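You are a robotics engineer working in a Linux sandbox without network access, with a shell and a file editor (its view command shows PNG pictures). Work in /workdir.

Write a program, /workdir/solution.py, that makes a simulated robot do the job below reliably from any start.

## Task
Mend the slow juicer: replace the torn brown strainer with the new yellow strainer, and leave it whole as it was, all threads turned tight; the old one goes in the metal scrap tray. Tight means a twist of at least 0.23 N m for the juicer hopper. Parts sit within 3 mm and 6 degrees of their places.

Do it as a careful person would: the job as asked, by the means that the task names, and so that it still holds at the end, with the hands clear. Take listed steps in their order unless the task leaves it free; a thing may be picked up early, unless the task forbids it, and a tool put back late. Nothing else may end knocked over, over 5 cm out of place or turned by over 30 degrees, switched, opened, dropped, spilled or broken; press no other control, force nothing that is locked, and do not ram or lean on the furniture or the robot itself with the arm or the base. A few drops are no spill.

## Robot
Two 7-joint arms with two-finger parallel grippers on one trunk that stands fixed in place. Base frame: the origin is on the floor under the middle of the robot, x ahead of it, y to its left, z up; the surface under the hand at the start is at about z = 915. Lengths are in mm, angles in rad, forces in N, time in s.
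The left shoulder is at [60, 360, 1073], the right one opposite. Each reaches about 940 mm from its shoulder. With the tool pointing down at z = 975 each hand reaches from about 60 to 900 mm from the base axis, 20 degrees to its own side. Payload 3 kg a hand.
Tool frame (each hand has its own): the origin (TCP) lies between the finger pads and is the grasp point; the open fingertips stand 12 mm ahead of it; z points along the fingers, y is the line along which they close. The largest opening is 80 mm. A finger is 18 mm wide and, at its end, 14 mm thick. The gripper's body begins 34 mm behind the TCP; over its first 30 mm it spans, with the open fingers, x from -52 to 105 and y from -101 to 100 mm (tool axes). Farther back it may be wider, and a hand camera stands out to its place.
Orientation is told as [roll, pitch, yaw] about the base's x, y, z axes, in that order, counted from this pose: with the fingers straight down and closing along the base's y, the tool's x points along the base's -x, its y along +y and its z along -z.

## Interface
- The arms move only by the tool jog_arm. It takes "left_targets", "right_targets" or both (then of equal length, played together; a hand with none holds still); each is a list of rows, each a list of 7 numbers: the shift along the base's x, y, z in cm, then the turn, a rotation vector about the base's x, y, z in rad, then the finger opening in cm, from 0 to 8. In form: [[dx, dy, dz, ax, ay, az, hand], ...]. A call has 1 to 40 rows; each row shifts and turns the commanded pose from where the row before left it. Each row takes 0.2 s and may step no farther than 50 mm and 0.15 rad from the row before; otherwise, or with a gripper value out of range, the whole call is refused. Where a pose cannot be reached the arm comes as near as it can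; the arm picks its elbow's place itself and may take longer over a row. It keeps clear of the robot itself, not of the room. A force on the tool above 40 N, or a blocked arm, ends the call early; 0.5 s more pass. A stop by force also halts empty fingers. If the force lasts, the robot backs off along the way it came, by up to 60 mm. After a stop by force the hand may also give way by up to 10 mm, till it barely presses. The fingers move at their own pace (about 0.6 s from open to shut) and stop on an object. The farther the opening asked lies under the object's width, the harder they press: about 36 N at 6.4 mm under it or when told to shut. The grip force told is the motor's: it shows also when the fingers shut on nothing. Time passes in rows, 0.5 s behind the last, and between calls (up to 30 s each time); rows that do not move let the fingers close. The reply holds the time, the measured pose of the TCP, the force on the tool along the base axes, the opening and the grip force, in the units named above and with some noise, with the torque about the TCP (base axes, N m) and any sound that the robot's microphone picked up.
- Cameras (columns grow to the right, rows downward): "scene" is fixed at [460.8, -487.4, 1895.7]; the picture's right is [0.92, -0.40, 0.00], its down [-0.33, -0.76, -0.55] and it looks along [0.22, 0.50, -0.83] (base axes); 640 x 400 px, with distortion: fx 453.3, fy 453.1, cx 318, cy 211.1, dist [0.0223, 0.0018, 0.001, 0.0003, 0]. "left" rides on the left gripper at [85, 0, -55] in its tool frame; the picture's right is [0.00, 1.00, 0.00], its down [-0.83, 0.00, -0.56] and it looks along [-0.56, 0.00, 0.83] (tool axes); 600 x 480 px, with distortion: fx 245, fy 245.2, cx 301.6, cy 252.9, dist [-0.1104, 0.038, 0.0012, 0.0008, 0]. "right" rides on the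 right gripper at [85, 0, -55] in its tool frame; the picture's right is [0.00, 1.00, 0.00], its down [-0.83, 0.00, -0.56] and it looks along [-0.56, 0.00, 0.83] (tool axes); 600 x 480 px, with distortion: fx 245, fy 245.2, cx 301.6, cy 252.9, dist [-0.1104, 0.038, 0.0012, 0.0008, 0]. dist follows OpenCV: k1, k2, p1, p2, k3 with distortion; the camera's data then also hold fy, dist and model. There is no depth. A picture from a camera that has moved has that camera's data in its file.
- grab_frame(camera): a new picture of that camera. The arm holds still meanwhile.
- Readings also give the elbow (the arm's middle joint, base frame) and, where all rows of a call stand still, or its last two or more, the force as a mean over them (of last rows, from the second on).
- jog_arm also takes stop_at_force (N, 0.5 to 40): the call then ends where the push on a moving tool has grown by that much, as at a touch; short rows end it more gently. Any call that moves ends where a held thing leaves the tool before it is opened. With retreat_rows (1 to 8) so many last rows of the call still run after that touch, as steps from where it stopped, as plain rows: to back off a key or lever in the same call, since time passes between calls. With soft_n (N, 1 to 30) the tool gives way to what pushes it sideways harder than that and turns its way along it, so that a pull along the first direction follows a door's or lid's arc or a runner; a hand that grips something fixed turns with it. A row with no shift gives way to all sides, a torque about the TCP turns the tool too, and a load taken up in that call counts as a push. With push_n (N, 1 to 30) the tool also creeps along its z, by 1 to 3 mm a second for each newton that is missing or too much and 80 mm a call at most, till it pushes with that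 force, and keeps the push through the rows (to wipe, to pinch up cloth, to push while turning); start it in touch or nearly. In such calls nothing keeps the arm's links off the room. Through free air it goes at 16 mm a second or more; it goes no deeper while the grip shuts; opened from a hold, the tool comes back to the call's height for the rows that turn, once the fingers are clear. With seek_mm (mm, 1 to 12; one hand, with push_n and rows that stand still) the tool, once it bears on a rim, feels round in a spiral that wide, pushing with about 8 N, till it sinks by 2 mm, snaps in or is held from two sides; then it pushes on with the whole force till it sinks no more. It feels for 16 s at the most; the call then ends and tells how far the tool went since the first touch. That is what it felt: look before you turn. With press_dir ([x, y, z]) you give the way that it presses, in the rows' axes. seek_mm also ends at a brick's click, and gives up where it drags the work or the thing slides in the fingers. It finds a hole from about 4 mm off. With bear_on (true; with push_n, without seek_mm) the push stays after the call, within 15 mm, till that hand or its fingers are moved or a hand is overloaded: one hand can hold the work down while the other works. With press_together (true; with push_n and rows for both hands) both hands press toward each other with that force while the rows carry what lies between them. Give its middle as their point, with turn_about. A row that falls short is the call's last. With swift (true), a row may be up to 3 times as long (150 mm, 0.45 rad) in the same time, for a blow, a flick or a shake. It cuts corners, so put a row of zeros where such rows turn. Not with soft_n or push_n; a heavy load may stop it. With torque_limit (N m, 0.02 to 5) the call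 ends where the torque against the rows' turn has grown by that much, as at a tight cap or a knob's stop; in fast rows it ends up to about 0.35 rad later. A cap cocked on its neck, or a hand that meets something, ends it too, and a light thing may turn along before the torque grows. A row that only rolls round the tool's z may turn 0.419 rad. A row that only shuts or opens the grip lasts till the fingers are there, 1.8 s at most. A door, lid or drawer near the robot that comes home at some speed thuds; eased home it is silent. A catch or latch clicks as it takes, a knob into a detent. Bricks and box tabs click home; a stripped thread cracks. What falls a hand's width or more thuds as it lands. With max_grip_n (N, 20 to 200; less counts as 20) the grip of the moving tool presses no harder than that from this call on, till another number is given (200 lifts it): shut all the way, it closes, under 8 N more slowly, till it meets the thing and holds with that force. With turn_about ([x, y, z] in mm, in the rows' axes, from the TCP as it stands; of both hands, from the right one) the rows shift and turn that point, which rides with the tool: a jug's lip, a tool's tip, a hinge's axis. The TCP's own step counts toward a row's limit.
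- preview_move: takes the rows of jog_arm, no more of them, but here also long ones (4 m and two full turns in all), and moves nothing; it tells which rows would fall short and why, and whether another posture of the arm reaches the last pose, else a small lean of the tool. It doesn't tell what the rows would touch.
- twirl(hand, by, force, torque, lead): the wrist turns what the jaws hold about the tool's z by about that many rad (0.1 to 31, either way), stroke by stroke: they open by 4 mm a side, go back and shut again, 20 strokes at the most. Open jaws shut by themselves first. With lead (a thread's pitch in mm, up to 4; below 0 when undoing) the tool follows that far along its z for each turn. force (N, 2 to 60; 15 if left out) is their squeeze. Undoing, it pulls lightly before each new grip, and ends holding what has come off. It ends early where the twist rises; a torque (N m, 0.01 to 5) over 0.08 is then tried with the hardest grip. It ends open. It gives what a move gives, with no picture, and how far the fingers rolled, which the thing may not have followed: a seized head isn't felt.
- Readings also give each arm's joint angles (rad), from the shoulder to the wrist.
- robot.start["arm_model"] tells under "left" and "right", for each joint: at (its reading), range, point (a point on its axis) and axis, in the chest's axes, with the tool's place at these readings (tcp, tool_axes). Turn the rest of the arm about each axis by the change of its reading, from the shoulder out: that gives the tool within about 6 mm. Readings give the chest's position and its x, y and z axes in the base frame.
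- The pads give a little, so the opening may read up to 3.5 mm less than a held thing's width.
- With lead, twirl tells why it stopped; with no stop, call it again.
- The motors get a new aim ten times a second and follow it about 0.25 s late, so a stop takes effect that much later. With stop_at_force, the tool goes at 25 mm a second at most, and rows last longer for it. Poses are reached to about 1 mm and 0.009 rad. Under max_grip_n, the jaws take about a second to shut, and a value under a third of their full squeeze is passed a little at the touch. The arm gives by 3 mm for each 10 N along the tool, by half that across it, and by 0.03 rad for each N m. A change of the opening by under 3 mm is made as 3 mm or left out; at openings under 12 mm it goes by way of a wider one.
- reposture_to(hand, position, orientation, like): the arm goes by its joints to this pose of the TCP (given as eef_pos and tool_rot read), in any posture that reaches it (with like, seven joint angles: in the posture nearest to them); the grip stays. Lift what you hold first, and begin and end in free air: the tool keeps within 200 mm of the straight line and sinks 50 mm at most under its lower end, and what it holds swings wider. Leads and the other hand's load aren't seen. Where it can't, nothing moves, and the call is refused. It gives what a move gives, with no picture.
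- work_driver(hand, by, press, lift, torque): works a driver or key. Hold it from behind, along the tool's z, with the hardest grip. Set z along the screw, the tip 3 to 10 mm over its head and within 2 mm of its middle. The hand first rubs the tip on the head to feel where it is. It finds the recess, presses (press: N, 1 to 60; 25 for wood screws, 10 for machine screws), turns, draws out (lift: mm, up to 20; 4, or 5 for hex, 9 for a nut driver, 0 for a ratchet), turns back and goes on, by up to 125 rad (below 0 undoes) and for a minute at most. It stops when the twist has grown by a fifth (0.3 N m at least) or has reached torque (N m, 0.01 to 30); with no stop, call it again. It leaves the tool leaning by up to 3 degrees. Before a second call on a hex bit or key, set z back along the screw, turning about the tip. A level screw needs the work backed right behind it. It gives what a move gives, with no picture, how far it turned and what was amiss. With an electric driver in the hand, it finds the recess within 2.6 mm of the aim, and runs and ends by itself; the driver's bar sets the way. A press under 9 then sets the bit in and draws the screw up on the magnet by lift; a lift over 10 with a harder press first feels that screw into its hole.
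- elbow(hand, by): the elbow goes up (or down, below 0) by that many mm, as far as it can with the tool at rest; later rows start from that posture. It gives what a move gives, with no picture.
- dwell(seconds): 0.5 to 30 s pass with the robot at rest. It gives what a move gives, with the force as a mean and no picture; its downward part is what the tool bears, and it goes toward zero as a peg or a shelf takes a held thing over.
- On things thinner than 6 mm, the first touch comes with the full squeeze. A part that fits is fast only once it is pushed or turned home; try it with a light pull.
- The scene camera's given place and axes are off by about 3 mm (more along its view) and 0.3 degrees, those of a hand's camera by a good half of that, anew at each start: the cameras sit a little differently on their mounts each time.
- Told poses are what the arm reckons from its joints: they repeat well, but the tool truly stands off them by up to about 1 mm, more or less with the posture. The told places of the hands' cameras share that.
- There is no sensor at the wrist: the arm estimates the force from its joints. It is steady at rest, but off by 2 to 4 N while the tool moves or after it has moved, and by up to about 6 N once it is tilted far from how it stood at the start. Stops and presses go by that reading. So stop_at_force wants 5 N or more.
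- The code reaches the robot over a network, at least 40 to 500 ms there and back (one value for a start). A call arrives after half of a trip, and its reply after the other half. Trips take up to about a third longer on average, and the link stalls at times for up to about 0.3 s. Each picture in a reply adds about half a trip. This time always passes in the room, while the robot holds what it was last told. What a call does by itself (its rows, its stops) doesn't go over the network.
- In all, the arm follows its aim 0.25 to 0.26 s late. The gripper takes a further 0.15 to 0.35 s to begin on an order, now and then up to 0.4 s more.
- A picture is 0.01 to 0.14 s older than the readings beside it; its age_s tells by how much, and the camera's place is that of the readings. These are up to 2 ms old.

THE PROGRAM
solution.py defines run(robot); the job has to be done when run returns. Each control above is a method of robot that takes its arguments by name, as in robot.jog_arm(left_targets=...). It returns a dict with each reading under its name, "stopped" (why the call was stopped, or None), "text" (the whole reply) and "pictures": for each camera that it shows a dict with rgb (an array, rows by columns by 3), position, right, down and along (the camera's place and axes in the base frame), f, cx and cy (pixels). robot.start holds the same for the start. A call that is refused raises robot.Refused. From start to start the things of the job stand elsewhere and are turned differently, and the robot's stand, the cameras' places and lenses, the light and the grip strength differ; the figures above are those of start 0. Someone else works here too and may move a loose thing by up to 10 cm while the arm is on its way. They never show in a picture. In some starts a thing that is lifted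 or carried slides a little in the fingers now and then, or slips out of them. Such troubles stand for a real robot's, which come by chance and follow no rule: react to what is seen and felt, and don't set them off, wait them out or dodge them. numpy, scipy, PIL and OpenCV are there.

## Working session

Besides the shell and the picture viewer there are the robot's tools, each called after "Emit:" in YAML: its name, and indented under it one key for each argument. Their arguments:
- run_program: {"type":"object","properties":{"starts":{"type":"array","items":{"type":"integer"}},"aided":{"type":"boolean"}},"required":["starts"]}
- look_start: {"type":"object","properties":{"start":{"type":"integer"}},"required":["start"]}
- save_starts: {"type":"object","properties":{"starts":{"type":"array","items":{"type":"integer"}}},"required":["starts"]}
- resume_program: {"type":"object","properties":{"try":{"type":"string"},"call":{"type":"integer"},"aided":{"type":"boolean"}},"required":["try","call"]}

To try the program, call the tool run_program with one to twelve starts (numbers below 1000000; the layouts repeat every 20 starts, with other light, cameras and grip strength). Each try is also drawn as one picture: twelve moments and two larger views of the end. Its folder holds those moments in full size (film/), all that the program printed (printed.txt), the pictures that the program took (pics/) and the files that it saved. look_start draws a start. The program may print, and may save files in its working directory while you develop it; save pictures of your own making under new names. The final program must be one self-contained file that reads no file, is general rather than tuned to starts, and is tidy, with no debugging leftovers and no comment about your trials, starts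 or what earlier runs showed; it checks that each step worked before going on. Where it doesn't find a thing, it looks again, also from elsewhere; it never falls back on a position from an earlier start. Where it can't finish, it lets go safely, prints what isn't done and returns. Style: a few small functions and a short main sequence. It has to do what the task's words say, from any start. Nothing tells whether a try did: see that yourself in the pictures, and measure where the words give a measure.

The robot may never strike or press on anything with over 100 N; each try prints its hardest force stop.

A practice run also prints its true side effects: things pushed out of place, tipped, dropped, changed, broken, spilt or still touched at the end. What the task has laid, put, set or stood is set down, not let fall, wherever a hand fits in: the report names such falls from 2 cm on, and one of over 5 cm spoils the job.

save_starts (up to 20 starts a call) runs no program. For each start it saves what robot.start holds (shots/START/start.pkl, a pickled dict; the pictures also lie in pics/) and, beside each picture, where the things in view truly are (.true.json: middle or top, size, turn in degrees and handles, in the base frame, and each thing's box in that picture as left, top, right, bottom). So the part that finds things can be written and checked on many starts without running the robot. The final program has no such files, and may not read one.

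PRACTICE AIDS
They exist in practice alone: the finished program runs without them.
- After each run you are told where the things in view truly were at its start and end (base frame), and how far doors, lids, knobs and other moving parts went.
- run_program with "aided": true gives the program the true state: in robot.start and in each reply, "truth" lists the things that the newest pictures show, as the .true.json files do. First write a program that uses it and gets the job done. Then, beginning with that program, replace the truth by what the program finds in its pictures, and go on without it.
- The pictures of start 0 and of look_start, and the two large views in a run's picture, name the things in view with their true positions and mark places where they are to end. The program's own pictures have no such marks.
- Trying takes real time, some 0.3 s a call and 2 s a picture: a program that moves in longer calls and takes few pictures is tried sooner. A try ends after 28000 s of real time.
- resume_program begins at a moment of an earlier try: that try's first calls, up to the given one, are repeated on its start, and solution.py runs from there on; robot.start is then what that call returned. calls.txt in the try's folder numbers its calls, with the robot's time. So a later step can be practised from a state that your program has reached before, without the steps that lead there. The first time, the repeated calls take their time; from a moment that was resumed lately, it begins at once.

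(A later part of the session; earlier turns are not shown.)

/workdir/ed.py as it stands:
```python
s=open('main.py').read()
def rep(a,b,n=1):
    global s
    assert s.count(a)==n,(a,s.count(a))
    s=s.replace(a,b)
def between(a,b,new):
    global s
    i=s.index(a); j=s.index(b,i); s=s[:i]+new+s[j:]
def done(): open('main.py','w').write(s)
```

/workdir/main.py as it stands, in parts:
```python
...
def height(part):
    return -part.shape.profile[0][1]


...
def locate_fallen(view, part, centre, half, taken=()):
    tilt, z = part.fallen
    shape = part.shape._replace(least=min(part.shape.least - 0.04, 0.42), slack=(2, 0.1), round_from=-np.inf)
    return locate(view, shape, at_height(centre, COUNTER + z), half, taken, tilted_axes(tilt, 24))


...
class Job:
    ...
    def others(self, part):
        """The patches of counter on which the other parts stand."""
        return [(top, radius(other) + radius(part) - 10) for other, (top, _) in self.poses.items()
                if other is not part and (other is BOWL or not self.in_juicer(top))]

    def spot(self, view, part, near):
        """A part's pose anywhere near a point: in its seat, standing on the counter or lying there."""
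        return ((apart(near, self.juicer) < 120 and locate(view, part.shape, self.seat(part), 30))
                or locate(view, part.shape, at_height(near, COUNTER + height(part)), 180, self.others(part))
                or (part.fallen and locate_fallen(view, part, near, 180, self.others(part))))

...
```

Emit:
run_program:
  starts: [9,11,19,23,27,28]
  aided: true

```text
start 9: the program ran to its end; ended at 491 s after 268 calls; force stops 0; side effects: none; picture: runs/029_start9/film.png
truly, at the start (base frame, mm): slow juicer middle [636.0, 50.0, 1017.0], turned -94.0 degrees; new yellow strainer middle [533.0, 268.0, 957.0], turned 161.0 degrees; juicer pusher middle [636.0, 51.0, 1180.0], turned -94.0 degrees; juicer hopper middle [636.0, 51.0, 1152.0], turned -94.0 degrees; torn brown strainer middle [636.0, 51.0, 1082.0], turned -94.0 degrees; scrap tray top [595.0, -249.0, 919.0], turned -98.0 degrees
truly, at the end (base frame, mm): slow juicer middle [638.0, 51.0, 1017.0], turned -96.0 degrees; new yellow strainer middle [638.0, 52.0, 1082.0], turned 165.0 degrees; juicer pusher middle [638.0, 53.0, 1180.0], turned -94.0 degrees; juicer hopper middle [638.0, 52.0, 1152.0], turned -92.0 degrees; torn brown strainer middle [596.0, -249.0, 955.0], turned -119.0 degrees; scrap tray top [595.0, -249.0, 919.0], turned -98.0 degrees; metal scrap tray middle [595.0, -249.0, 929.0], turned -98.0 degrees; small white board middle [613.0, 320.0, 919.0], turned -75.0 degrees
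truly, parts that move: hand coffee mill crank turns from 0 (shut) to 360 (open) degrees: 0 at the start, 0 to 0 on the way, 0 at the end; salad spinner lid turns from 0 (shut) to 100 (open) degrees: -0 at the start, -0 to -0 on the way, -0 at the end; hand coffee mill grounds drawer slides from 0 (shut) to 75 (open) mm: 0 at the start, 0 to 0 on the way, 0 at the end; salad spinner basket turns from 0 (shut) to 90 (open) degrees: 0 at the start, 0 to 0 on the way, 0 at the end; salad spinner crank turns from 0 (shut) to 360 (open) degrees: -0 at the start, -0 to -0 on the way, -0 at the end
drop ['auger in'] [ 790.3  247.8 1131.2]
setback: injected
setback: the hopper slipped out of the fingers

start 11: the program ran to its end; ended at 524 s after 292 calls; force stops 0; side effects: none; picture: runs/029_start11/film.png
truly, at the start (base frame, mm): slow juicer middle [558.0, 74.0, 1017.0], turned -89.0 degrees; new yellow strainer middle [552.0, 347.0, 960.0], turned 43.0 degrees; juicer pusher middle [558.0, 75.0, 1180.0], turned -89.0 degrees; juicer hopper middle [558.0, 75.0, 1152.0], turned -89.0 degrees; torn brown strainer middle [558.0, 75.0, 1082.0], turned -89.0 degrees; scrap tray top [593.0, -181.0, 919.0], turned -100.0 degrees; metal scrap tray middle [593.0, -181.0, 929.0], turned -100.0 degrees; small white board middle [568.0, 295.0, 919.0], turned -77.0 degrees
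truly, at the end (base frame, mm): slow juicer middle [558.0, 74.0, 1017.0], turned -89.0 degrees; new yellow strainer middle [557.0, 76.0, 1082.0], turned 15.0 degrees; juicer auger middle [588.0, 189.0, 937.0], turned 141.0 degrees; juicer pusher middle [751.0, 518.0, 955.0], turned -47.0 degrees; juicer hopper middle [798.0, 381.0, 957.0], turned -58.0 degrees; torn brown strainer middle [593.0, -183.0, 955.0], turned -113.0 degrees; scrap tray top [593.0, -181.0, 919.0], turned -100.0 degrees; small white board middle [568.0, 295.0, 919.0], turned -77.0 degrees; metal scrap tray middle [593.0, -181.0, 929.0], turned -100.0 degrees
truly, parts that move: hand coffee mill crank turns from 0 (shut) to 360 (open) degrees: 0 at the start, 0 to 0 on the way, 0 at the end; salad spinner lid turns from 0 (shut) to 100 (open) degrees: -0 at the start, -0 to -0 on the way, -0 at the end; hand coffee mill grounds drawer slides from 0 (shut) to 75 (open) mm: 0 at the start, 0 to 0 on the way, 0 at the end; salad spinner basket turns from 0 (shut) to 90 (open) degrees: 0 at the start, 0 to 0 on the way, 0 at the end; salad spinner crank turns from 0 (shut) to 360 (open) degrees: -0 at the start, -0 to -0 on the way, -0 at the end
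drop ['auger in'] [ 600.3  106.6 1211.7]
setback: injected
setback: the fingers met something on their way to the auger
setback: the fingers met something on their way to the auger
setback: the fingers met something on their way to the auger
setback: the fingers met something on their way to the auger
setback: the fingers met something on their way to the auger
setback: the fingers met something on their way to the auger
setback: the auger was not found
Stopped because the auger was not found. Not done: fit the auger; fit the hopper; fit the pusher.

start 19: the program ran to its end; ended at 415 s after 244 calls; force stops 0; side effects: none; picture: runs/029_start19/film.png
truly, at the start (base frame, mm): slow juicer middle [590.0, 38.0, 1017.0], turned -74.0 degrees; new yellow strainer middle [580.0, 401.0, 957.0], turned 53.0 degrees; juicer pusher middle [590.0, 39.0, 1180.0], turned -74.0 degrees; juicer hopper middle [590.0, 39.0, 1152.0], turned -74.0 degrees; torn brown strainer middle [590.0, 39.0, 1082.0], turned -74.0 degrees; scrap tray top [560.0, -244.0, 919.0], turned -92.0 degrees; small white board middle [593.0, 303.0, 919.0], turned -104.0 degrees
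truly, at the end (base frame, mm): slow juicer middle [589.0, 37.0, 1017.0], turned -80.0 degrees; new yellow strainer middle [589.0, 38.0, 1082.0], turned 10.0 degrees; juicer pusher middle [589.0, 39.0, 1180.0], turned -74.0 degrees; juicer hopper middle [589.0, 39.0, 1152.0], turned -79.0 degrees; torn brown strainer middle [559.0, -245.0, 955.0], turned -97.0 degrees; scrap tray top [560.0, -244.0, 919.0], turned -92.0 degrees; metal scrap tray middle [560.0, -244.0, 929.0], turned -92.0 degrees; small white board middle [593.0, 303.0, 919.0], turned -104.0 degrees
truly, parts that move: hand coffee mill crank turns from 0 (shut) to 360 (open) degrees: 0 at the start, 0 to 0 on the way, 0 at the end; salad spinner lid turns from 0 (shut) to 100 (open) degrees: -0 at the start, -0 to -0 on the way, -0 at the end; salad spinner basket turns from 0 (shut) to 90 (open) degrees: 0 at the start, 0 to 0 on the way, 0 at the end; hand coffee mill grounds drawer slides from 0 (shut) to 75 (open) mm: 0 at the start, 0 to 0 on the way, 0 at the end; salad spinner crank turns from 0 (shut) to 360 (open) degrees: -0 at the start, -0 to -0 on the way, -0 at the end
drop ['auger in'] [ 706.8  148.2 1213.1]
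setback: injected

start 23: the program ran to its end; ended at 440 s after 251 calls; force stops 0; side effects: none; picture: runs/029_start23/film.png
truly, at the start (base frame, mm): slow juicer middle [549.0, 123.0, 1017.0], turned -111.0 degrees; new yellow strainer middle [491.0, 418.0, 960.0], turned -142.0 degrees; juicer pusher middle [550.0, 124.0, 1180.0], turned -111.0 degrees; juicer hopper middle [550.0, 124.0, 1152.0], turned -111.0 degrees; torn brown strainer middle [550.0, 124.0, 1082.0], turned -111.0 degrees; scrap tray top [528.0, -194.0, 919.0], turned -122.0 degrees; small white board middle [555.0, 373.0, 919.0], turned -64.0 degrees; metal scrap tray middle [528.0, -194.0, 929.0], turned -122.0 degrees
truly, at the end (base frame, mm): slow juicer middle [549.0, 122.0, 1017.0], turned -111.0 degrees; new yellow strainer middle [549.0, 123.0, 1082.0], turned -175.0 degrees; juicer pusher middle [549.0, 123.0, 1180.0], turned -115.0 degrees; juicer hopper middle [550.0, 123.0, 1152.0], turned -110.0 degrees; torn brown strainer middle [519.0, -193.0, 955.0], turned -155.0 degrees; scrap tray top [528.0, -194.0, 919.0], turned -122.0 degrees; small white board middle [555.0, 373.0, 919.0], turned -64.0 degrees; metal scrap tray middle [528.0, -194.0, 929.0], turned -122.0 degrees
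truly, parts that move: salad spinner lid turns from 0 (shut) to 100 (open) degrees: -0 at the start, -0 to -0 on the way, -0 at the end; salad spinner basket turns from 0 (shut) to 90 (open) degrees: 0 at the start, 0 to 0 on the way, 0 at the end; salad spinner crank turns from 0 (shut) to 360 (open) degrees: -0 at the start, -0 to -0 on the way, -0 at the end; hand coffee mill grounds drawer slides from 0 (shut) to 75 (open) mm: 0 at the start, 0 to 0 on the way, 0 at the end; hand coffee mill crank turns from 0 (shut) to 360 (open) degrees: 0 at the start, 0 to 0 on the way, 0 at the end
drop ['pusher in'] [ 651.4  400.8 1188.6]
setback: injected

start 27: the program ran to its end; ended at 551 s after 234 calls; force stops 0; side effects: none; picture: runs/029_start27/film.png
truly, at the start (base frame, mm): slow juicer middle [656.0, 34.0, 1017.0], turned -157.0 degrees; new yellow strainer middle [658.0, 331.0, 960.0], turned 12.0 degrees; juicer pusher middle [657.0, 34.0, 1180.0], turned -157.0 degrees; juicer hopper middle [657.0, 34.0, 1152.0], turned -157.0 degrees; torn brown strainer middle [657.0, 34.0, 1082.0], turned -157.0 degrees; scrap tray top [568.0, -210.0, 919.0], turned -65.0 degrees
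truly, at the end (base frame, mm): slow juicer middle [656.0, 33.0, 1017.0], turned -164.0 degrees; new yellow strainer middle [657.0, 34.0, 1082.0], turned -21.0 degrees; juicer pusher middle [903.0, 348.0, 955.0], turned -136.0 degrees; juicer hopper middle [657.0, 34.0, 1152.0], turned -162.0 degrees; torn brown strainer middle [567.0, -209.0, 955.0], turned -180.0 degrees; scrap tray top [568.0, -210.0, 919.0], turned -65.0 degrees; metal scrap tray middle [568.0, -210.0, 929.0], turned -65.0 degrees; small white board middle [621.0, 333.0, 919.0], turned -94.0 degrees
truly, parts that move: salad spinner lid turns from 0 (shut) to 100 (open) degrees: -0 at the start, -0 to -0 on the way, -0 at the end; hand coffee mill grounds drawer slides from 0 (shut) to 75 (open) mm: 0 at the start, 0 to 0 on the way, 0 at the end; salad spinner basket turns from 0 (shut) to 90 (open) degrees: 0 at the start, 0 to 0 on the way, -0 at the end; salad spinner crank turns from 0 (shut) to 360 (open) degrees: -0 at the start, -0 to -0 on the way, -0 at the end; hand coffee mill crank turns from 0 (shut) to 360 (open) degrees: 0 at the start, 0 to 0 on the way, 0 at the end
drop ['pusher in'] [ 700.1  251.5 1215.3]
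setback: injected
setback: the pusher was not found
Stopped because the pusher was not found. Not done: fit the pusher.

start 28: the program ran to its end; ended at 514 s after 276 calls; force stops 0; side effects: none; picture: runs/029_start28/film.png
truly, at the start (base frame, mm): slow juicer middle [575.0, 50.0, 1017.0], turned -74.0 degrees; new yellow strainer middle [570.0, 297.0, 960.0], turned 123.0 degrees; juicer pusher middle [574.0, 51.0, 1180.0], turned -74.0 degrees; juicer hopper middle [574.0, 51.0, 1152.0], turned -74.0 degrees; scrap tray top [552.0, -236.0, 919.0], turned -80.0 degrees
truly, at the end (base frame, mm): slow juicer middle [573.0, 52.0, 1017.0], turned -80.0 degrees; new yellow strainer middle [573.0, 53.0, 1082.0], turned 92.0 degrees; juicer pusher middle [572.0, 54.0, 1180.0], turned -94.0 degrees; juicer hopper middle [572.0, 53.0, 1152.0], turned -79.0 degrees; torn brown strainer middle [549.0, -234.0, 955.0], turned -98.0 degrees; scrap tray top [552.0, -236.0, 919.0], turned -80.0 degrees; metal scrap tray middle [552.0, -236.0, 929.0], turned -80.0 degrees; small white board middle [634.0, 304.0, 919.0], turned -82.0 degrees
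truly, parts that move: salad spinner lid turns from 0 (shut) to 100 (open) degrees: -0 at the start, -0 to -0 on the way, -0 at the end; salad spinner basket turns from 0 (shut) to 90 (open) degrees: 0 at the start, 0 to 0 on the way, 0 at the end; hand coffee mill grounds drawer slides from 0 (shut) to 75 (open) mm: 0 at the start, 0 to 0 on the way, 0 at the end; salad spinner crank turns from 0 (shut) to 360 (open) degrees: -0 at the start, -0 to -0 on the way, -0 at the end; hand coffee mill crank turns from 0 (shut) to 360 (open) degrees: 0 at the start, 0 to 0 on the way, 0 at the end
drop ['pusher in'] [ 750.8  501.1 1122.3]
setback: injected
```

```bash
cd /workdir; for s in 27 11; do echo == $s; awk '/INJECT/{f=1} f' runs/029_start$s/out.txt | grep -E "INJECT|^>|FIT|leant|SETB" | head -16 | cut -c1-120; done; grep -H -B1 "slipped" runs/029*/out.txt | grep STOP | cut -c1-90; cp main.py main_v2.py
```

```text
== 27
INJECT pusher [ 700.1  251.5 1215.3]
SETBACK insert injected
> recover left pusher
> find_again left pusher
  NOFIT PLUG 0.26 [849.6 340.  995.1] [-0. -0.] err [-53.4  -8.    0.1]
  NOFIT PLUG 0.26 [866.5 348.5 946.1] [-54.7  15.6] err [  1.7 -10.4 -13.5]
  NOFIT PLUG 0.24 [750.6  80.6 994.9] [0. 0.] err [-1.524e+02 -2.674e+02 -1.000e-01]
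  NOFIT PLUG 0.31 [743.7  84.3 946. ] [41.  39.9] err [-188.  -291.5  -11.1]
  NOFIT PLUG 0.22 [850.8 359.2 994.8] [-0. -0.] err [-52.2  11.2  -0.2]
  NOFIT PLUG 0.31 [612.4 431.7 946. ] [ 3.9 56.8] err [-293.4   44.1  -13.2]
  NOFIT PLUG 0.27 [854.9 326.8 994.9] [-0.  0.] err [-48.1 -21.2  -0.1]
  NOFIT PLUG 0.27 [871.2 338.7 945.9] [-48.3 -30.3] err [  1.9  11.8 -13. ]
SETBACK find_again the pusher was not found
> finish
== 11
INJECT auger [ 600.3  106.6 1211.7]
SETBACK insert injected
> recover left auger
> find_again left auger
  NOFIT SCREW 0.39 [ 544.7   95.9 1128. ] [0. 0.] err [-43.3 -93.1 155. ]
  NOFIT SCREW 0.36 [641.5 111.  987. ] [-0. -0.] err [ 53.5 -78.   14. ]
  NOFIT SCREW 0.33 [667.1  77.4 948.9] [-40.9  38.8] err [ 104.8 -136.     5.5]
  NOFIT SCREW 0.27 [ 585.6   89.8 1128. ] [ 0. -0.] err [ -2.4 -99.2 155. ]
  NOFIT SCREW 0.38 [666.9 -58.3 987. ] [-0.  0.] err [  78.9 -247.3   14. ]
  FIT SCREW 0.43 [640.2 -39.2 948.9] [-40.4  39.1] err [  77.5 -252.8    4.9]
> pick left auger
  NOFIT SCREW 0.25 [ 567.1 -121.2  987. ] [-0.  0.] err [ -20.9 -310.2   14. ]
  FIT SCREW 0.37 [ 559.7 -101.   948.7] [16.4 54.1] err [ -38.6 -324.     5.7]
  NOFIT SCREW 0.16 [ 722.9 -156.1  987. ] [0. 0.] err [ 134.9 -345.1   14. ]
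  NOFIT SCREW 0.33 [ 582.4 -115.9  948.9] [39.7 39.9] err [ -30.5 -329.9    5. ]
> find_again left auger
runs/029_start9/out.txt-  204 l7 t=377.2 p=[797.4, 386.6, 1079.0] r=[0.0, -0.007, 0.038] F
```

```bash
cd /workdir; cat > e.py <<'EOF'
from ed import *
rep("COUNTER + height(part)), 180, self.others(part))","COUNTER + height(part)), 240, self.others(part))")
rep("locate_fallen(view, part, near, 180,","locate_fallen(view, part, near, 240,")
done()
EOF
python e.py; python -m pyflakes main.py 2>&1 | head; awk 'length>120{print FILENAME": "FNR": "length}' main.py; sed -n '/^class Job/,$p' main.py
```

```text
python3.13: No module named pyflakes
class Job:
    def __init__(self, robot):
        self.left, self.right = Arm(robot, "left"), Arm(robot, "right")
        self.poses = {}  # where each part that is not in a hand was last known to be
        self.counter = {}  # the bare places within each arm's sight
        self.juicer = self.tray = None

    def in_juicer(self, top):
        return apart(top, self.juicer) < 60 and top[2] > BOWL.seat - 40

    def seat(self, part):
        return at_height(self.juicer, part.seat)

    def floor(self, points, part=None):
        """The lowest height at which the TCP may pass these points, with or without a part in the hand."""
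        stack = max(top[2] for other, (top, _) in self.poses.items() if other is not part)
        hanging = FINGERTIPS + (height(part) if part else 10)
        return hanging + np.interp(apart(points, self.juicer), [165, 265], [stack + 8, COUNTER + 115])

    def crowding(self, arm, part, place, rotation):
        """How deep the hand or the forearm would come into the room that the juicer and the other parts need."""
        balls, radii = arm.hull(place, rotation)
        things = [(top, radius(other)) for other, (top, _) in self.poses.items() if other is not part]
        things.append((at_height(self.juicer, SPOUT_TOP), SPOUT_REACH))
        return max(0, *(np.max(radii + np.minimum(r - apart(balls, top), top[2] - balls[:, 2])) for top, r in things))

    def clearest(self, arm, part, ways):
        """The key of that (reluctance, place, rotation) in reach which is least crowded and least disliked."""
        costs = {key: reluctance + 0.02 * self.crowding(arm, part, *pose) + 2 * arm.was_blocked(*pose)
                 for key, (reluctance, *pose) in ways.items() if arm.reaches(*pose)}
        if min(costs.values(), default=np.inf) > 2:
            raise Setback(f"the hand has no room at the {part.name}")
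        return min(costs, key=costs.get)

    def travel(self, arm, goal, rotation):
        """Up, across and down again, clear of the juicer and of what stands on the counter."""
        floor = partial(self.floor, part=arm.load)
        spins = arm.spin_of(arm.position, -arm.rotation[:, 0]), arm.spin_of(goal, -rotation[:, 0])
        if apart(goal, arm.position) > 30 or np.ptp(spins) > 2.5:
            if arm.position[2] < floor(arm.position) - 2:
                arm.move(at_height(arm.position, floor(arm.position)))
            if np.ptp(spins) > 2.5:  # the shortest turn could run the wrist into its stop
                arm.move(arm.position, arm.facing(arm.position, np.mean(spins)))
            arm.move(goal, rotation, floor=floor)
        there = np.linalg.norm(goal - arm.position) < 3 and np.allclose(rotation, arm.rotation, atol=0.02)
        if not there and arm.move(goal, rotation, touch=15):
            arm.blocked.append((goal, rotation))
            arm.move(arm.position + 30 * UP)
            raise Setback(f"something is in the {arm.side} hand's way")

    def withdraw(self, arm):
        if self.poses:
            self.travel(arm, arm.lookouts[0], FINGERS_DOWN)

    def scan(self, arm, finder, name):
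        """Look from one high place after another until the finder has a result."""
        for lookout in arm.lookouts:
            arm.move(lookout, FINGERS_DOWN)
            view, centre = arm.look(), lookout + [120, 0, 0]
            if arm not in self.counter:
                self.counter[arm] = free_counter(view, centre)
            found = finder(view, centre)
            if found is not None:
                return found
        raise Setback(f"the {name} was not found")

    def survey(self):
        self.tray = self.scan(self.right, partial(locate_tray, half=330, least=0.72), "scrap tray")
        self.right.move(self.right.lookouts[0], FINGERS_DOWN)
        spare = self.scan(self.left, lambda view, centre: locate(
            view, BASKET._replace(least=0.65), at_height(centre, COUNTER + 78), 330), NEW.name)
        self.juicer, _ = self.scan(self.left, lambda view, centre: locate(
            view, WHOLE_LID, at_height(centre, HOPPER.seat), 330), "juicer")
        self.poses = {part: (self.seat(part), UP) for part in (BOWL, OLD, AUGER, HOPPER, PUSHER)}
        self.poses[NEW] = spare[0], UP
        self.calibrate(self.left, WHOLE_LID, self.seat(HOPPER), 62)

    def calibrate(self, arm, shape, top, above):
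        """See the juicer from three sides; that tells its axis from the error in the camera's place."""
        shape, level, equations, sightings = shape._replace(slack=(5, 0.003)), top[2], [], []
        for spin in (1.4, 0, -1.4):
            place = at_height(top, level + above) - 25 * arm.outward(top)
            self.travel(arm, place, arm.facing(place, spin))
            view = arm.look()
            found = locate(view, shape, top, 30) or locate(view, shape, top, 120)
            if not found:
                raise Setback("the juicer was not seen from close by")
            top = found[0]
            equations.append(np.c_[np.eye(3)[:, :2], -arm.rotation])
            sightings.append(top - level * UP)
        solution = np.linalg.lstsq(np.vstack(equations), np.concatenate(sightings), rcond=None)[0]
        if np.abs(np.vstack(equations) @ solution - np.concatenate(sightings)).max() > 3:
            raise Setback("the views of the juicer disagree")
        arm.camera_error = arm.camera_error + solution[2:]
        self.shift_juicer(np.r_[solution[:2], 0])

    def shift_juicer(self, place):
        for part, (top, axis) in self.poses.items():
            if self.in_juicer(top):
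                self.poses[part] = top + (place - self.juicer) * LEVEL, axis
        self.juicer = place

    def look_over(self, arm, top):
        """Views of the surroundings of a place: from right above it, then from beside that."""
        for aside in ([0, 0], [-90, 0], [0, 130], [0, -130]):
            place = top + turn(UP * heading(arm.outward(top))) @ [*aside, 90 if self.in_juicer(top) else 150]
            place[2] = max(place[2], self.floor(place) + 25)
            self.travel(arm, place, arm.facing(place))
            yield arm.look()

    def others(self, part):
        """The patches of counter on which the other parts stand."""
        return [(top, radius(other) + radius(part) - 10) for other, (top, _) in self.poses.items()
                if other is not part and (other is BOWL or not self.in_juicer(top))]

    def spot(self, view, part, near):
        """A part's pose anywhere near a point: in its seat, standing on the counter or lying there."""
        return ((apart(near, self.juicer) < 120 and locate(view, part.shape, self.seat(part), 30))
                or locate(view, part.shape, at_height(near, COUNTER + height(part)), 240, self.others(part))
                or (part.fallen and locate_fallen(view, part, near, 240, self.others(part))))

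    def find_again(self, arm, part):
        top, _ = self.poses[part]
        for view in self.look_over(arm, top):
            found = self.spot(view, part, top)
            if found:
                return found
        raise Setback(f"the {part.name} was not found")

    def find_juicer_again(self, arm):
        part = next(p for p in (HOPPER, NEW, OLD, BOWL) if p in self.poses and self.in_juicer(self.poses[p][0]))
        for view in self.look_over(arm, self.seat(part)):
            found = locate(view, part.shape, self.seat(part), 150)
            if found:
                return self.shift_juicer(found[0])
        raise Setback("the juicer was not found")

    def note(self, part, pose):
        """Record a part's pose and tell whether it is seated; the wide ones then show where the juicer stands."""
        top, axis = pose
        wide = radius(part) > 40
        seated = apart(top, self.juicer) < (40 if wide else 4) and abs(top[2] - part.seat) < 2.2 and axis[2] > 0.998
        if seated and wide:
            self.shift_juicer(top * LEVEL)
        self.poses[part] = pose
        return seated

    def stance(self, arm, part):
        """Choose how to hold a part: within reach at both ends of its way, and clear of the juicer."""
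        top, axis = self.poses[part]
        on_counter = not self.in_juicer(top) and not lies(axis)
        arm.rest = at_height(top, COUNTER) if on_counter else self.free_place(arm, part)
        if lies(axis):  # from aslant it can be stood up at once, from above only moved and turned round
            facing = partial(arm.facing, top, arm.spin_of(top, axis))
            ways = [(0, top, facing(ASLANT))]
            if part.shape is not BASKET:
                ways += [(0.1 + 0.3 * np.hypot(lean, roll), top, turn(roll * axis) @ facing(lean))
                         for lean in (-0.35, 0, 0.35) for roll in (-0.4, 0, 0.4)]
            return ways[self.clearest(arm, part, dict(enumerate(ways)))][2]
        ends = top + 22 * UP, arm.rest + (height(part) + 22) * UP, at_height(self.juicer, self.floor(self.juicer, part))
        ways = {(spin, lean): (abs(lean) + 0.15 * abs(spin), top + part.grip * UP, arm.facing(top, spin, lean))
                for spin in arm.spins for lean in 0.05 * np.arange(-9, 10)
                if all(arm.reaches(end, arm.facing(end, spin, lean)) for end in ends)}
        arm.spin, lean = self.clearest(arm, part, ways)
        return tipped_to(axis) @ arm.facing(top, arm.spin, lean)

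    def approach(self, arm, part):
        """Hover over a part, following it until a close look confirms its pose; returns the tool's rotation."""
        for _ in range(6):
            top, axis = self.poses[part]
            rotation = self.stance(arm, part)
            self.travel(arm, top + (55 * UP + 20 * axis if lies(axis) else 44 * axis + 15 * rotation[:, 0]), rotation)
            view = arm.look()
            close = not lies(axis) and locate(view, part.shape, top, 30)
            if not close and self.in_juicer(top):
                self.find_juicer_again(arm)
                continue
            close = close or self.spot(view, part, top)
            self.note(part, close or self.find_again(arm, part))
            if close and np.linalg.norm(close[0] - top) < 5 and np.linalg.norm(close[1] - axis) < 0.1:
                return turn(np.cross(axis, close[1])) @ rotation
        raise Setback(f"the {part.name} could not be pinned down")

    def pick(self, arm, part):
        arm.fingers(part.loose)
        rotation = self.approach(arm, part)
        top, axis = self.poses[part]
        self.travel(arm, top + 22 * axis, rotation)
        arm.settle(top + 22 * axis, rotation)
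        arm.move(top + part.grip * axis, step=4, touch=10)
        if np.linalg.norm(top + part.grip * axis - arm.position) > 3:
            raise Setback(f"the fingers met something on their way to the {part.name}")
        arm.fingers(part.firm)
        if abs(arm.width - part.width) > 3:
            raise Setback(f"the fingers missed the {part.name}")
        del self.poses[part]
        arm.load, arm.load_axis = part, unit(axis @ arm.rotation * [1, 0, 1])  # the fingers have centred it
        arm.load_top = (top - arm.position) @ arm.rotation * [1, 0, 1]
        if part is HOPPER and self.in_juicer(top):
            arm.screw(0.2, sink=4)  # pressed down, the juicer stays put while the thread comes loose
            arm.screw(THREAD_TURN, sink=-4)
        start = arm.position
        self.lift(arm, part.entry + 5 if self.in_juicer(top) else 20)
        if not lies(axis) and (arm.measure_load(arm.look()) > 6 or part.width - arm.width > 1.7):
            arm.move(start, step=3, touch=7)
            arm.release()
            self.poses[part] = top, axis
            raise Setback(f"the {part.name} has slid in the fingers")

    def lift(self, arm, rise):
        part = arm.load
        if arm.move(arm.position + rise * UP, step=5, touch=15):
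            self.poses[part] = arm.release()
            raise Setback(f"the {part.name} did not come free")

    def free_place(self, arm, part):
        """A bare place for a part: roomy, in easy reach, back from the edge and well clear of the juicer."""
        places, room = self.counter[arm]
        for middle, least in self.others(part):
            room = np.minimum(room, apart(places, middle) - least + radius(part) - 20)
        room = room - radius(part)
        away, reach = apart(places, self.juicer), apart(places, arm.shoulder)
        merit = (np.minimum(room, 30) - 0.2 * np.maximum(reach - 740, 0) - 0.3 * np.maximum(620 - reach, 0)
                 + 0.04 * np.minimum(away, 480) - 0.1 * np.maximum(away - 520, 0))
        merit[(room < 8) | (reach > 810) | (reach < 350) | (away < 240)] = -np.inf
        if merit.max() == -np.inf:
            raise Setback(f"there is no room for the {part.name}")
        return places[merit.argmax()]

    def set_down(self, arm, ground):
        """Lower the load until it stands on the ground at this point, and let go."""
        part = arm.load
        top = ground + height(part) * UP
        self.travel(arm, *arm.holding_at(top + 36 * UP))
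        if not arm.move(arm.position - 48 * UP, step=3, touch=7):
            raise Setback(f"the {part.name} met no ground")
        self.poses[part] = at_height(arm.release()[0], top[2]), UP
        arm.move(arm.position + 45 * UP)

    def park(self, arm):
        self.set_down(arm, arm.rest)

    def put_right(self, arm):
        """Stand a fallen load up; if it is held from above, lay it so that it can be taken from aslant."""
        part, arm.spin = arm.load, 0.0
        if arm.load_axis[2] < -0.7:
            top = arm.rest + height(part) * UP
            arm.spin = self.clearest(arm, part, {s: (0.1 * abs(s), *arm.holding_at(top, s)) for s in arm.spins})
            return self.park(arm)
        tilt, z = part.fallen
        top = arm.rest + z * UP
        spin = self.clearest(arm, part, {s: (0.1 * np.cos(s), top, arm.facing(top, s, ASLANT)) for s in arm.spins})
        lean = np.arccos(-arm.load_axis[2]) - tilt
        self.travel(arm, top + 40 * UP - 30 * arm.facing(top, spin)[:, 0], arm.facing(top, spin, lean))
        arm.move(arm.position - 55 * UP, step=3, touch=7)
        self.poses[part] = arm.release()
        arm.move(arm.position + 45 * UP)

    def scrap(self, arm):
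        for _ in range(5):
            self.travel(arm, *arm.holding_at(at_height(self.tray, COUNTER + 200)))
            view = arm.look()
            arm.measure_load(view)
            expected, self.tray = self.tray, locate_tray(view, self.tray, 150, 0.42)
            if self.tray is None:
                self.tray = expected
                raise Setback("the scrap tray was not seen under the hand")
            if apart(self.tray, expected) < 12:
                break
        self.set_down(arm, at_height(self.tray, TRAY_FLOOR))
        self.poses[OLD] = self.find_again(arm, OLD)
        if not self.scrapped(arm):
            raise Setback("the torn strainer is not in the tray")

    def scrapped(self, arm):
        """Whether the torn strainer, where it was last seen, is within the tray."""
        top, axis = self.poses[OLD]
        middle = top - axis * height(OLD) / 2
        if apart(middle, self.tray) > 100 or self.in_juicer(top):
            return False
        trays = (locate_tray(view, self.tray, 120, 0.42) for view in self.look_over(arm, top))
        self.tray = next((tray for tray in trays if tray is not None), self.tray)
        return apart(middle, self.tray) < 30

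    def insert(self, arm):
        """Lower the load into its seat in the juicer; where it catches, lift it and aim anew."""
        part = arm.load
        spin = THREAD_TURN if part is HOPPER else 0.0
        over = self.floor(self.juicer, part) - part.grip
        deep_enough = part.seat + (part.entry - 4 if part is AUGER else part.entry / 2 + 1)
        self.travel(arm, *arm.holding_at(at_height(self.juicer, over)))
        arm.move(*arm.holding_at(at_height(self.juicer, over), spin))
        for nudge in ([0, 0], [0, 0], [1.3, 0], [-1.3, 0], [0, 1.3], [0, -1.3]):
            view = arm.look()
            if arm.measure_load(view) == np.inf:
                raise Setback(f"the {part.name} sits askew in the fingers")
            neck = part is PUSHER and best_fit(view, FUNNEL, [(self.seat(HOPPER), UP)], (3, 0.5, 0.003))
            seat = at_height(neck[0] if neck else self.juicer, part.seat) + [*nudge, 0]
            ready = arm.holding_at(seat + (part.entry + 8) * UP, spin)
            touched = arm.move(*ready, step=5, touch=7)
            if not touched:
                arm.settle(*ready, arm.load_top - height(part) * arm.load_axis)
                touched = arm.move(arm.position - (part.entry + 15) * UP, step=3, touch=7)
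            if arm.load_height() > deep_enough:
                arm.measure_load(arm.look())
            if touched and arm.load_height() < deep_enough:
                return
            self.lift(arm, over - arm.load_height())
        raise Setback(f"the {part.name} does not go into its seat")

    def tighten(self, arm):
        """Press the hopper down and screw it on until two readings show the twist; returns whether they did."""
        arm.screw(-THREAD_TURN, sink=5)
        twists = [arm.screw(-0.06)]
        for _ in range(6):
            twists.append(arm.screw(-0.06))
            if np.mean(twists[-2:]) > TIGHT:
                return True
        return False

    def install(self, arm):
        part = arm.load
        self.insert(arm)
        fast = part is not HOPPER or self.tighten(arm)
        arm.release()
        self.poses[part] = self.seat(part), UP
        arm.move(at_height(arm.position, part.seat + 44))
        rotation = arm.facing(self.juicer, arm.spin)
        arm.move(self.seat(part) + 44 * UP + 15 * rotation[:, 0], rotation)
        found = locate(arm.look(), part.shape, self.seat(part), 30)
        if not (found and self.note(part, found) and fast):
            raise Setback(f"the {part.name} is not {'seated' if fast else 'tight'}")

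    def transfer(self, arm, part, deliver):
        """Pick a part up and deliver it; after a setback, free the hand, look again and start anew."""
        reason = "it kept falling over"
        for _ in range(8):
            try:
                self.pick(arm, part)
                if not lies(arm.rotation @ arm.load_axis):
                    return deliver(arm)
                self.put_right(arm)
            except Setback as setback:
                reason = setback
                self.recover(arm, part)
                if part is OLD and self.scrapped(arm):
                    return
        raise Setback(reason)

    def recover(self, arm, part):
        if arm.load:
            self.park(arm)
            self.find_juicer_again(arm)
            return
        arm.fingers(part.loose)
        lost = part not in self.poses
        if lost:
            top = self.seat(part) if self.in_juicer(arm.position) else at_height(arm.position, COUNTER + height(part))
            self.poses[part] = top, UP
        arm.move(at_height(arm.position, max(arm.position[2], self.poses[part][0][2] + 44)))
        if lost:
            self.poses[part] = self.find_again(arm, part)

    def discard_old(self):
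        """The arm on the tray's side takes the torn strainer out."""
        self.withdraw(self.left)
        self.calibrate(self.right, BASKET, self.seat(OLD), 48)
        self.transfer(self.right, OLD, self.scrap)
        self.withdraw(self.right)
        self.find_juicer_again(self.left)

    def finish(self):
        """Put down whatever is still held and take the hands away."""
        for arm in (self.left, self.right):
            try:
                if arm.load:
                    self.park(arm)
                self.withdraw(arm)
            except (Setback, arm.robot.Refused) as setback:
                print(f"The {arm.side} hand is not clear: {setback}.")


def run(robot):
    job = Job(robot)
    steps = [("find the juicer, the new strainer and the tray", job.survey)]
    steps += [(f"take the {part.name} off", partial(job.transfer, job.left, part, job.park))
              for part in (PUSHER, HOPPER, AUGER)]
    steps += [("put the torn strainer in the tray", job.discard_old)]
    steps += [(f"fit the {part.name}", partial(job.transfer, job.left, part, job.install))
              for part in (NEW, AUGER, HOPPER, PUSHER)]
    try:
        while steps:
            steps[0][1]()
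            steps.pop(0)
    except (Setback, robot.Refused) as reason:
        print(f"Stopped because {reason}. Not done: {'; '.join(name for name, _ in steps)}.")
    job.finish()
```

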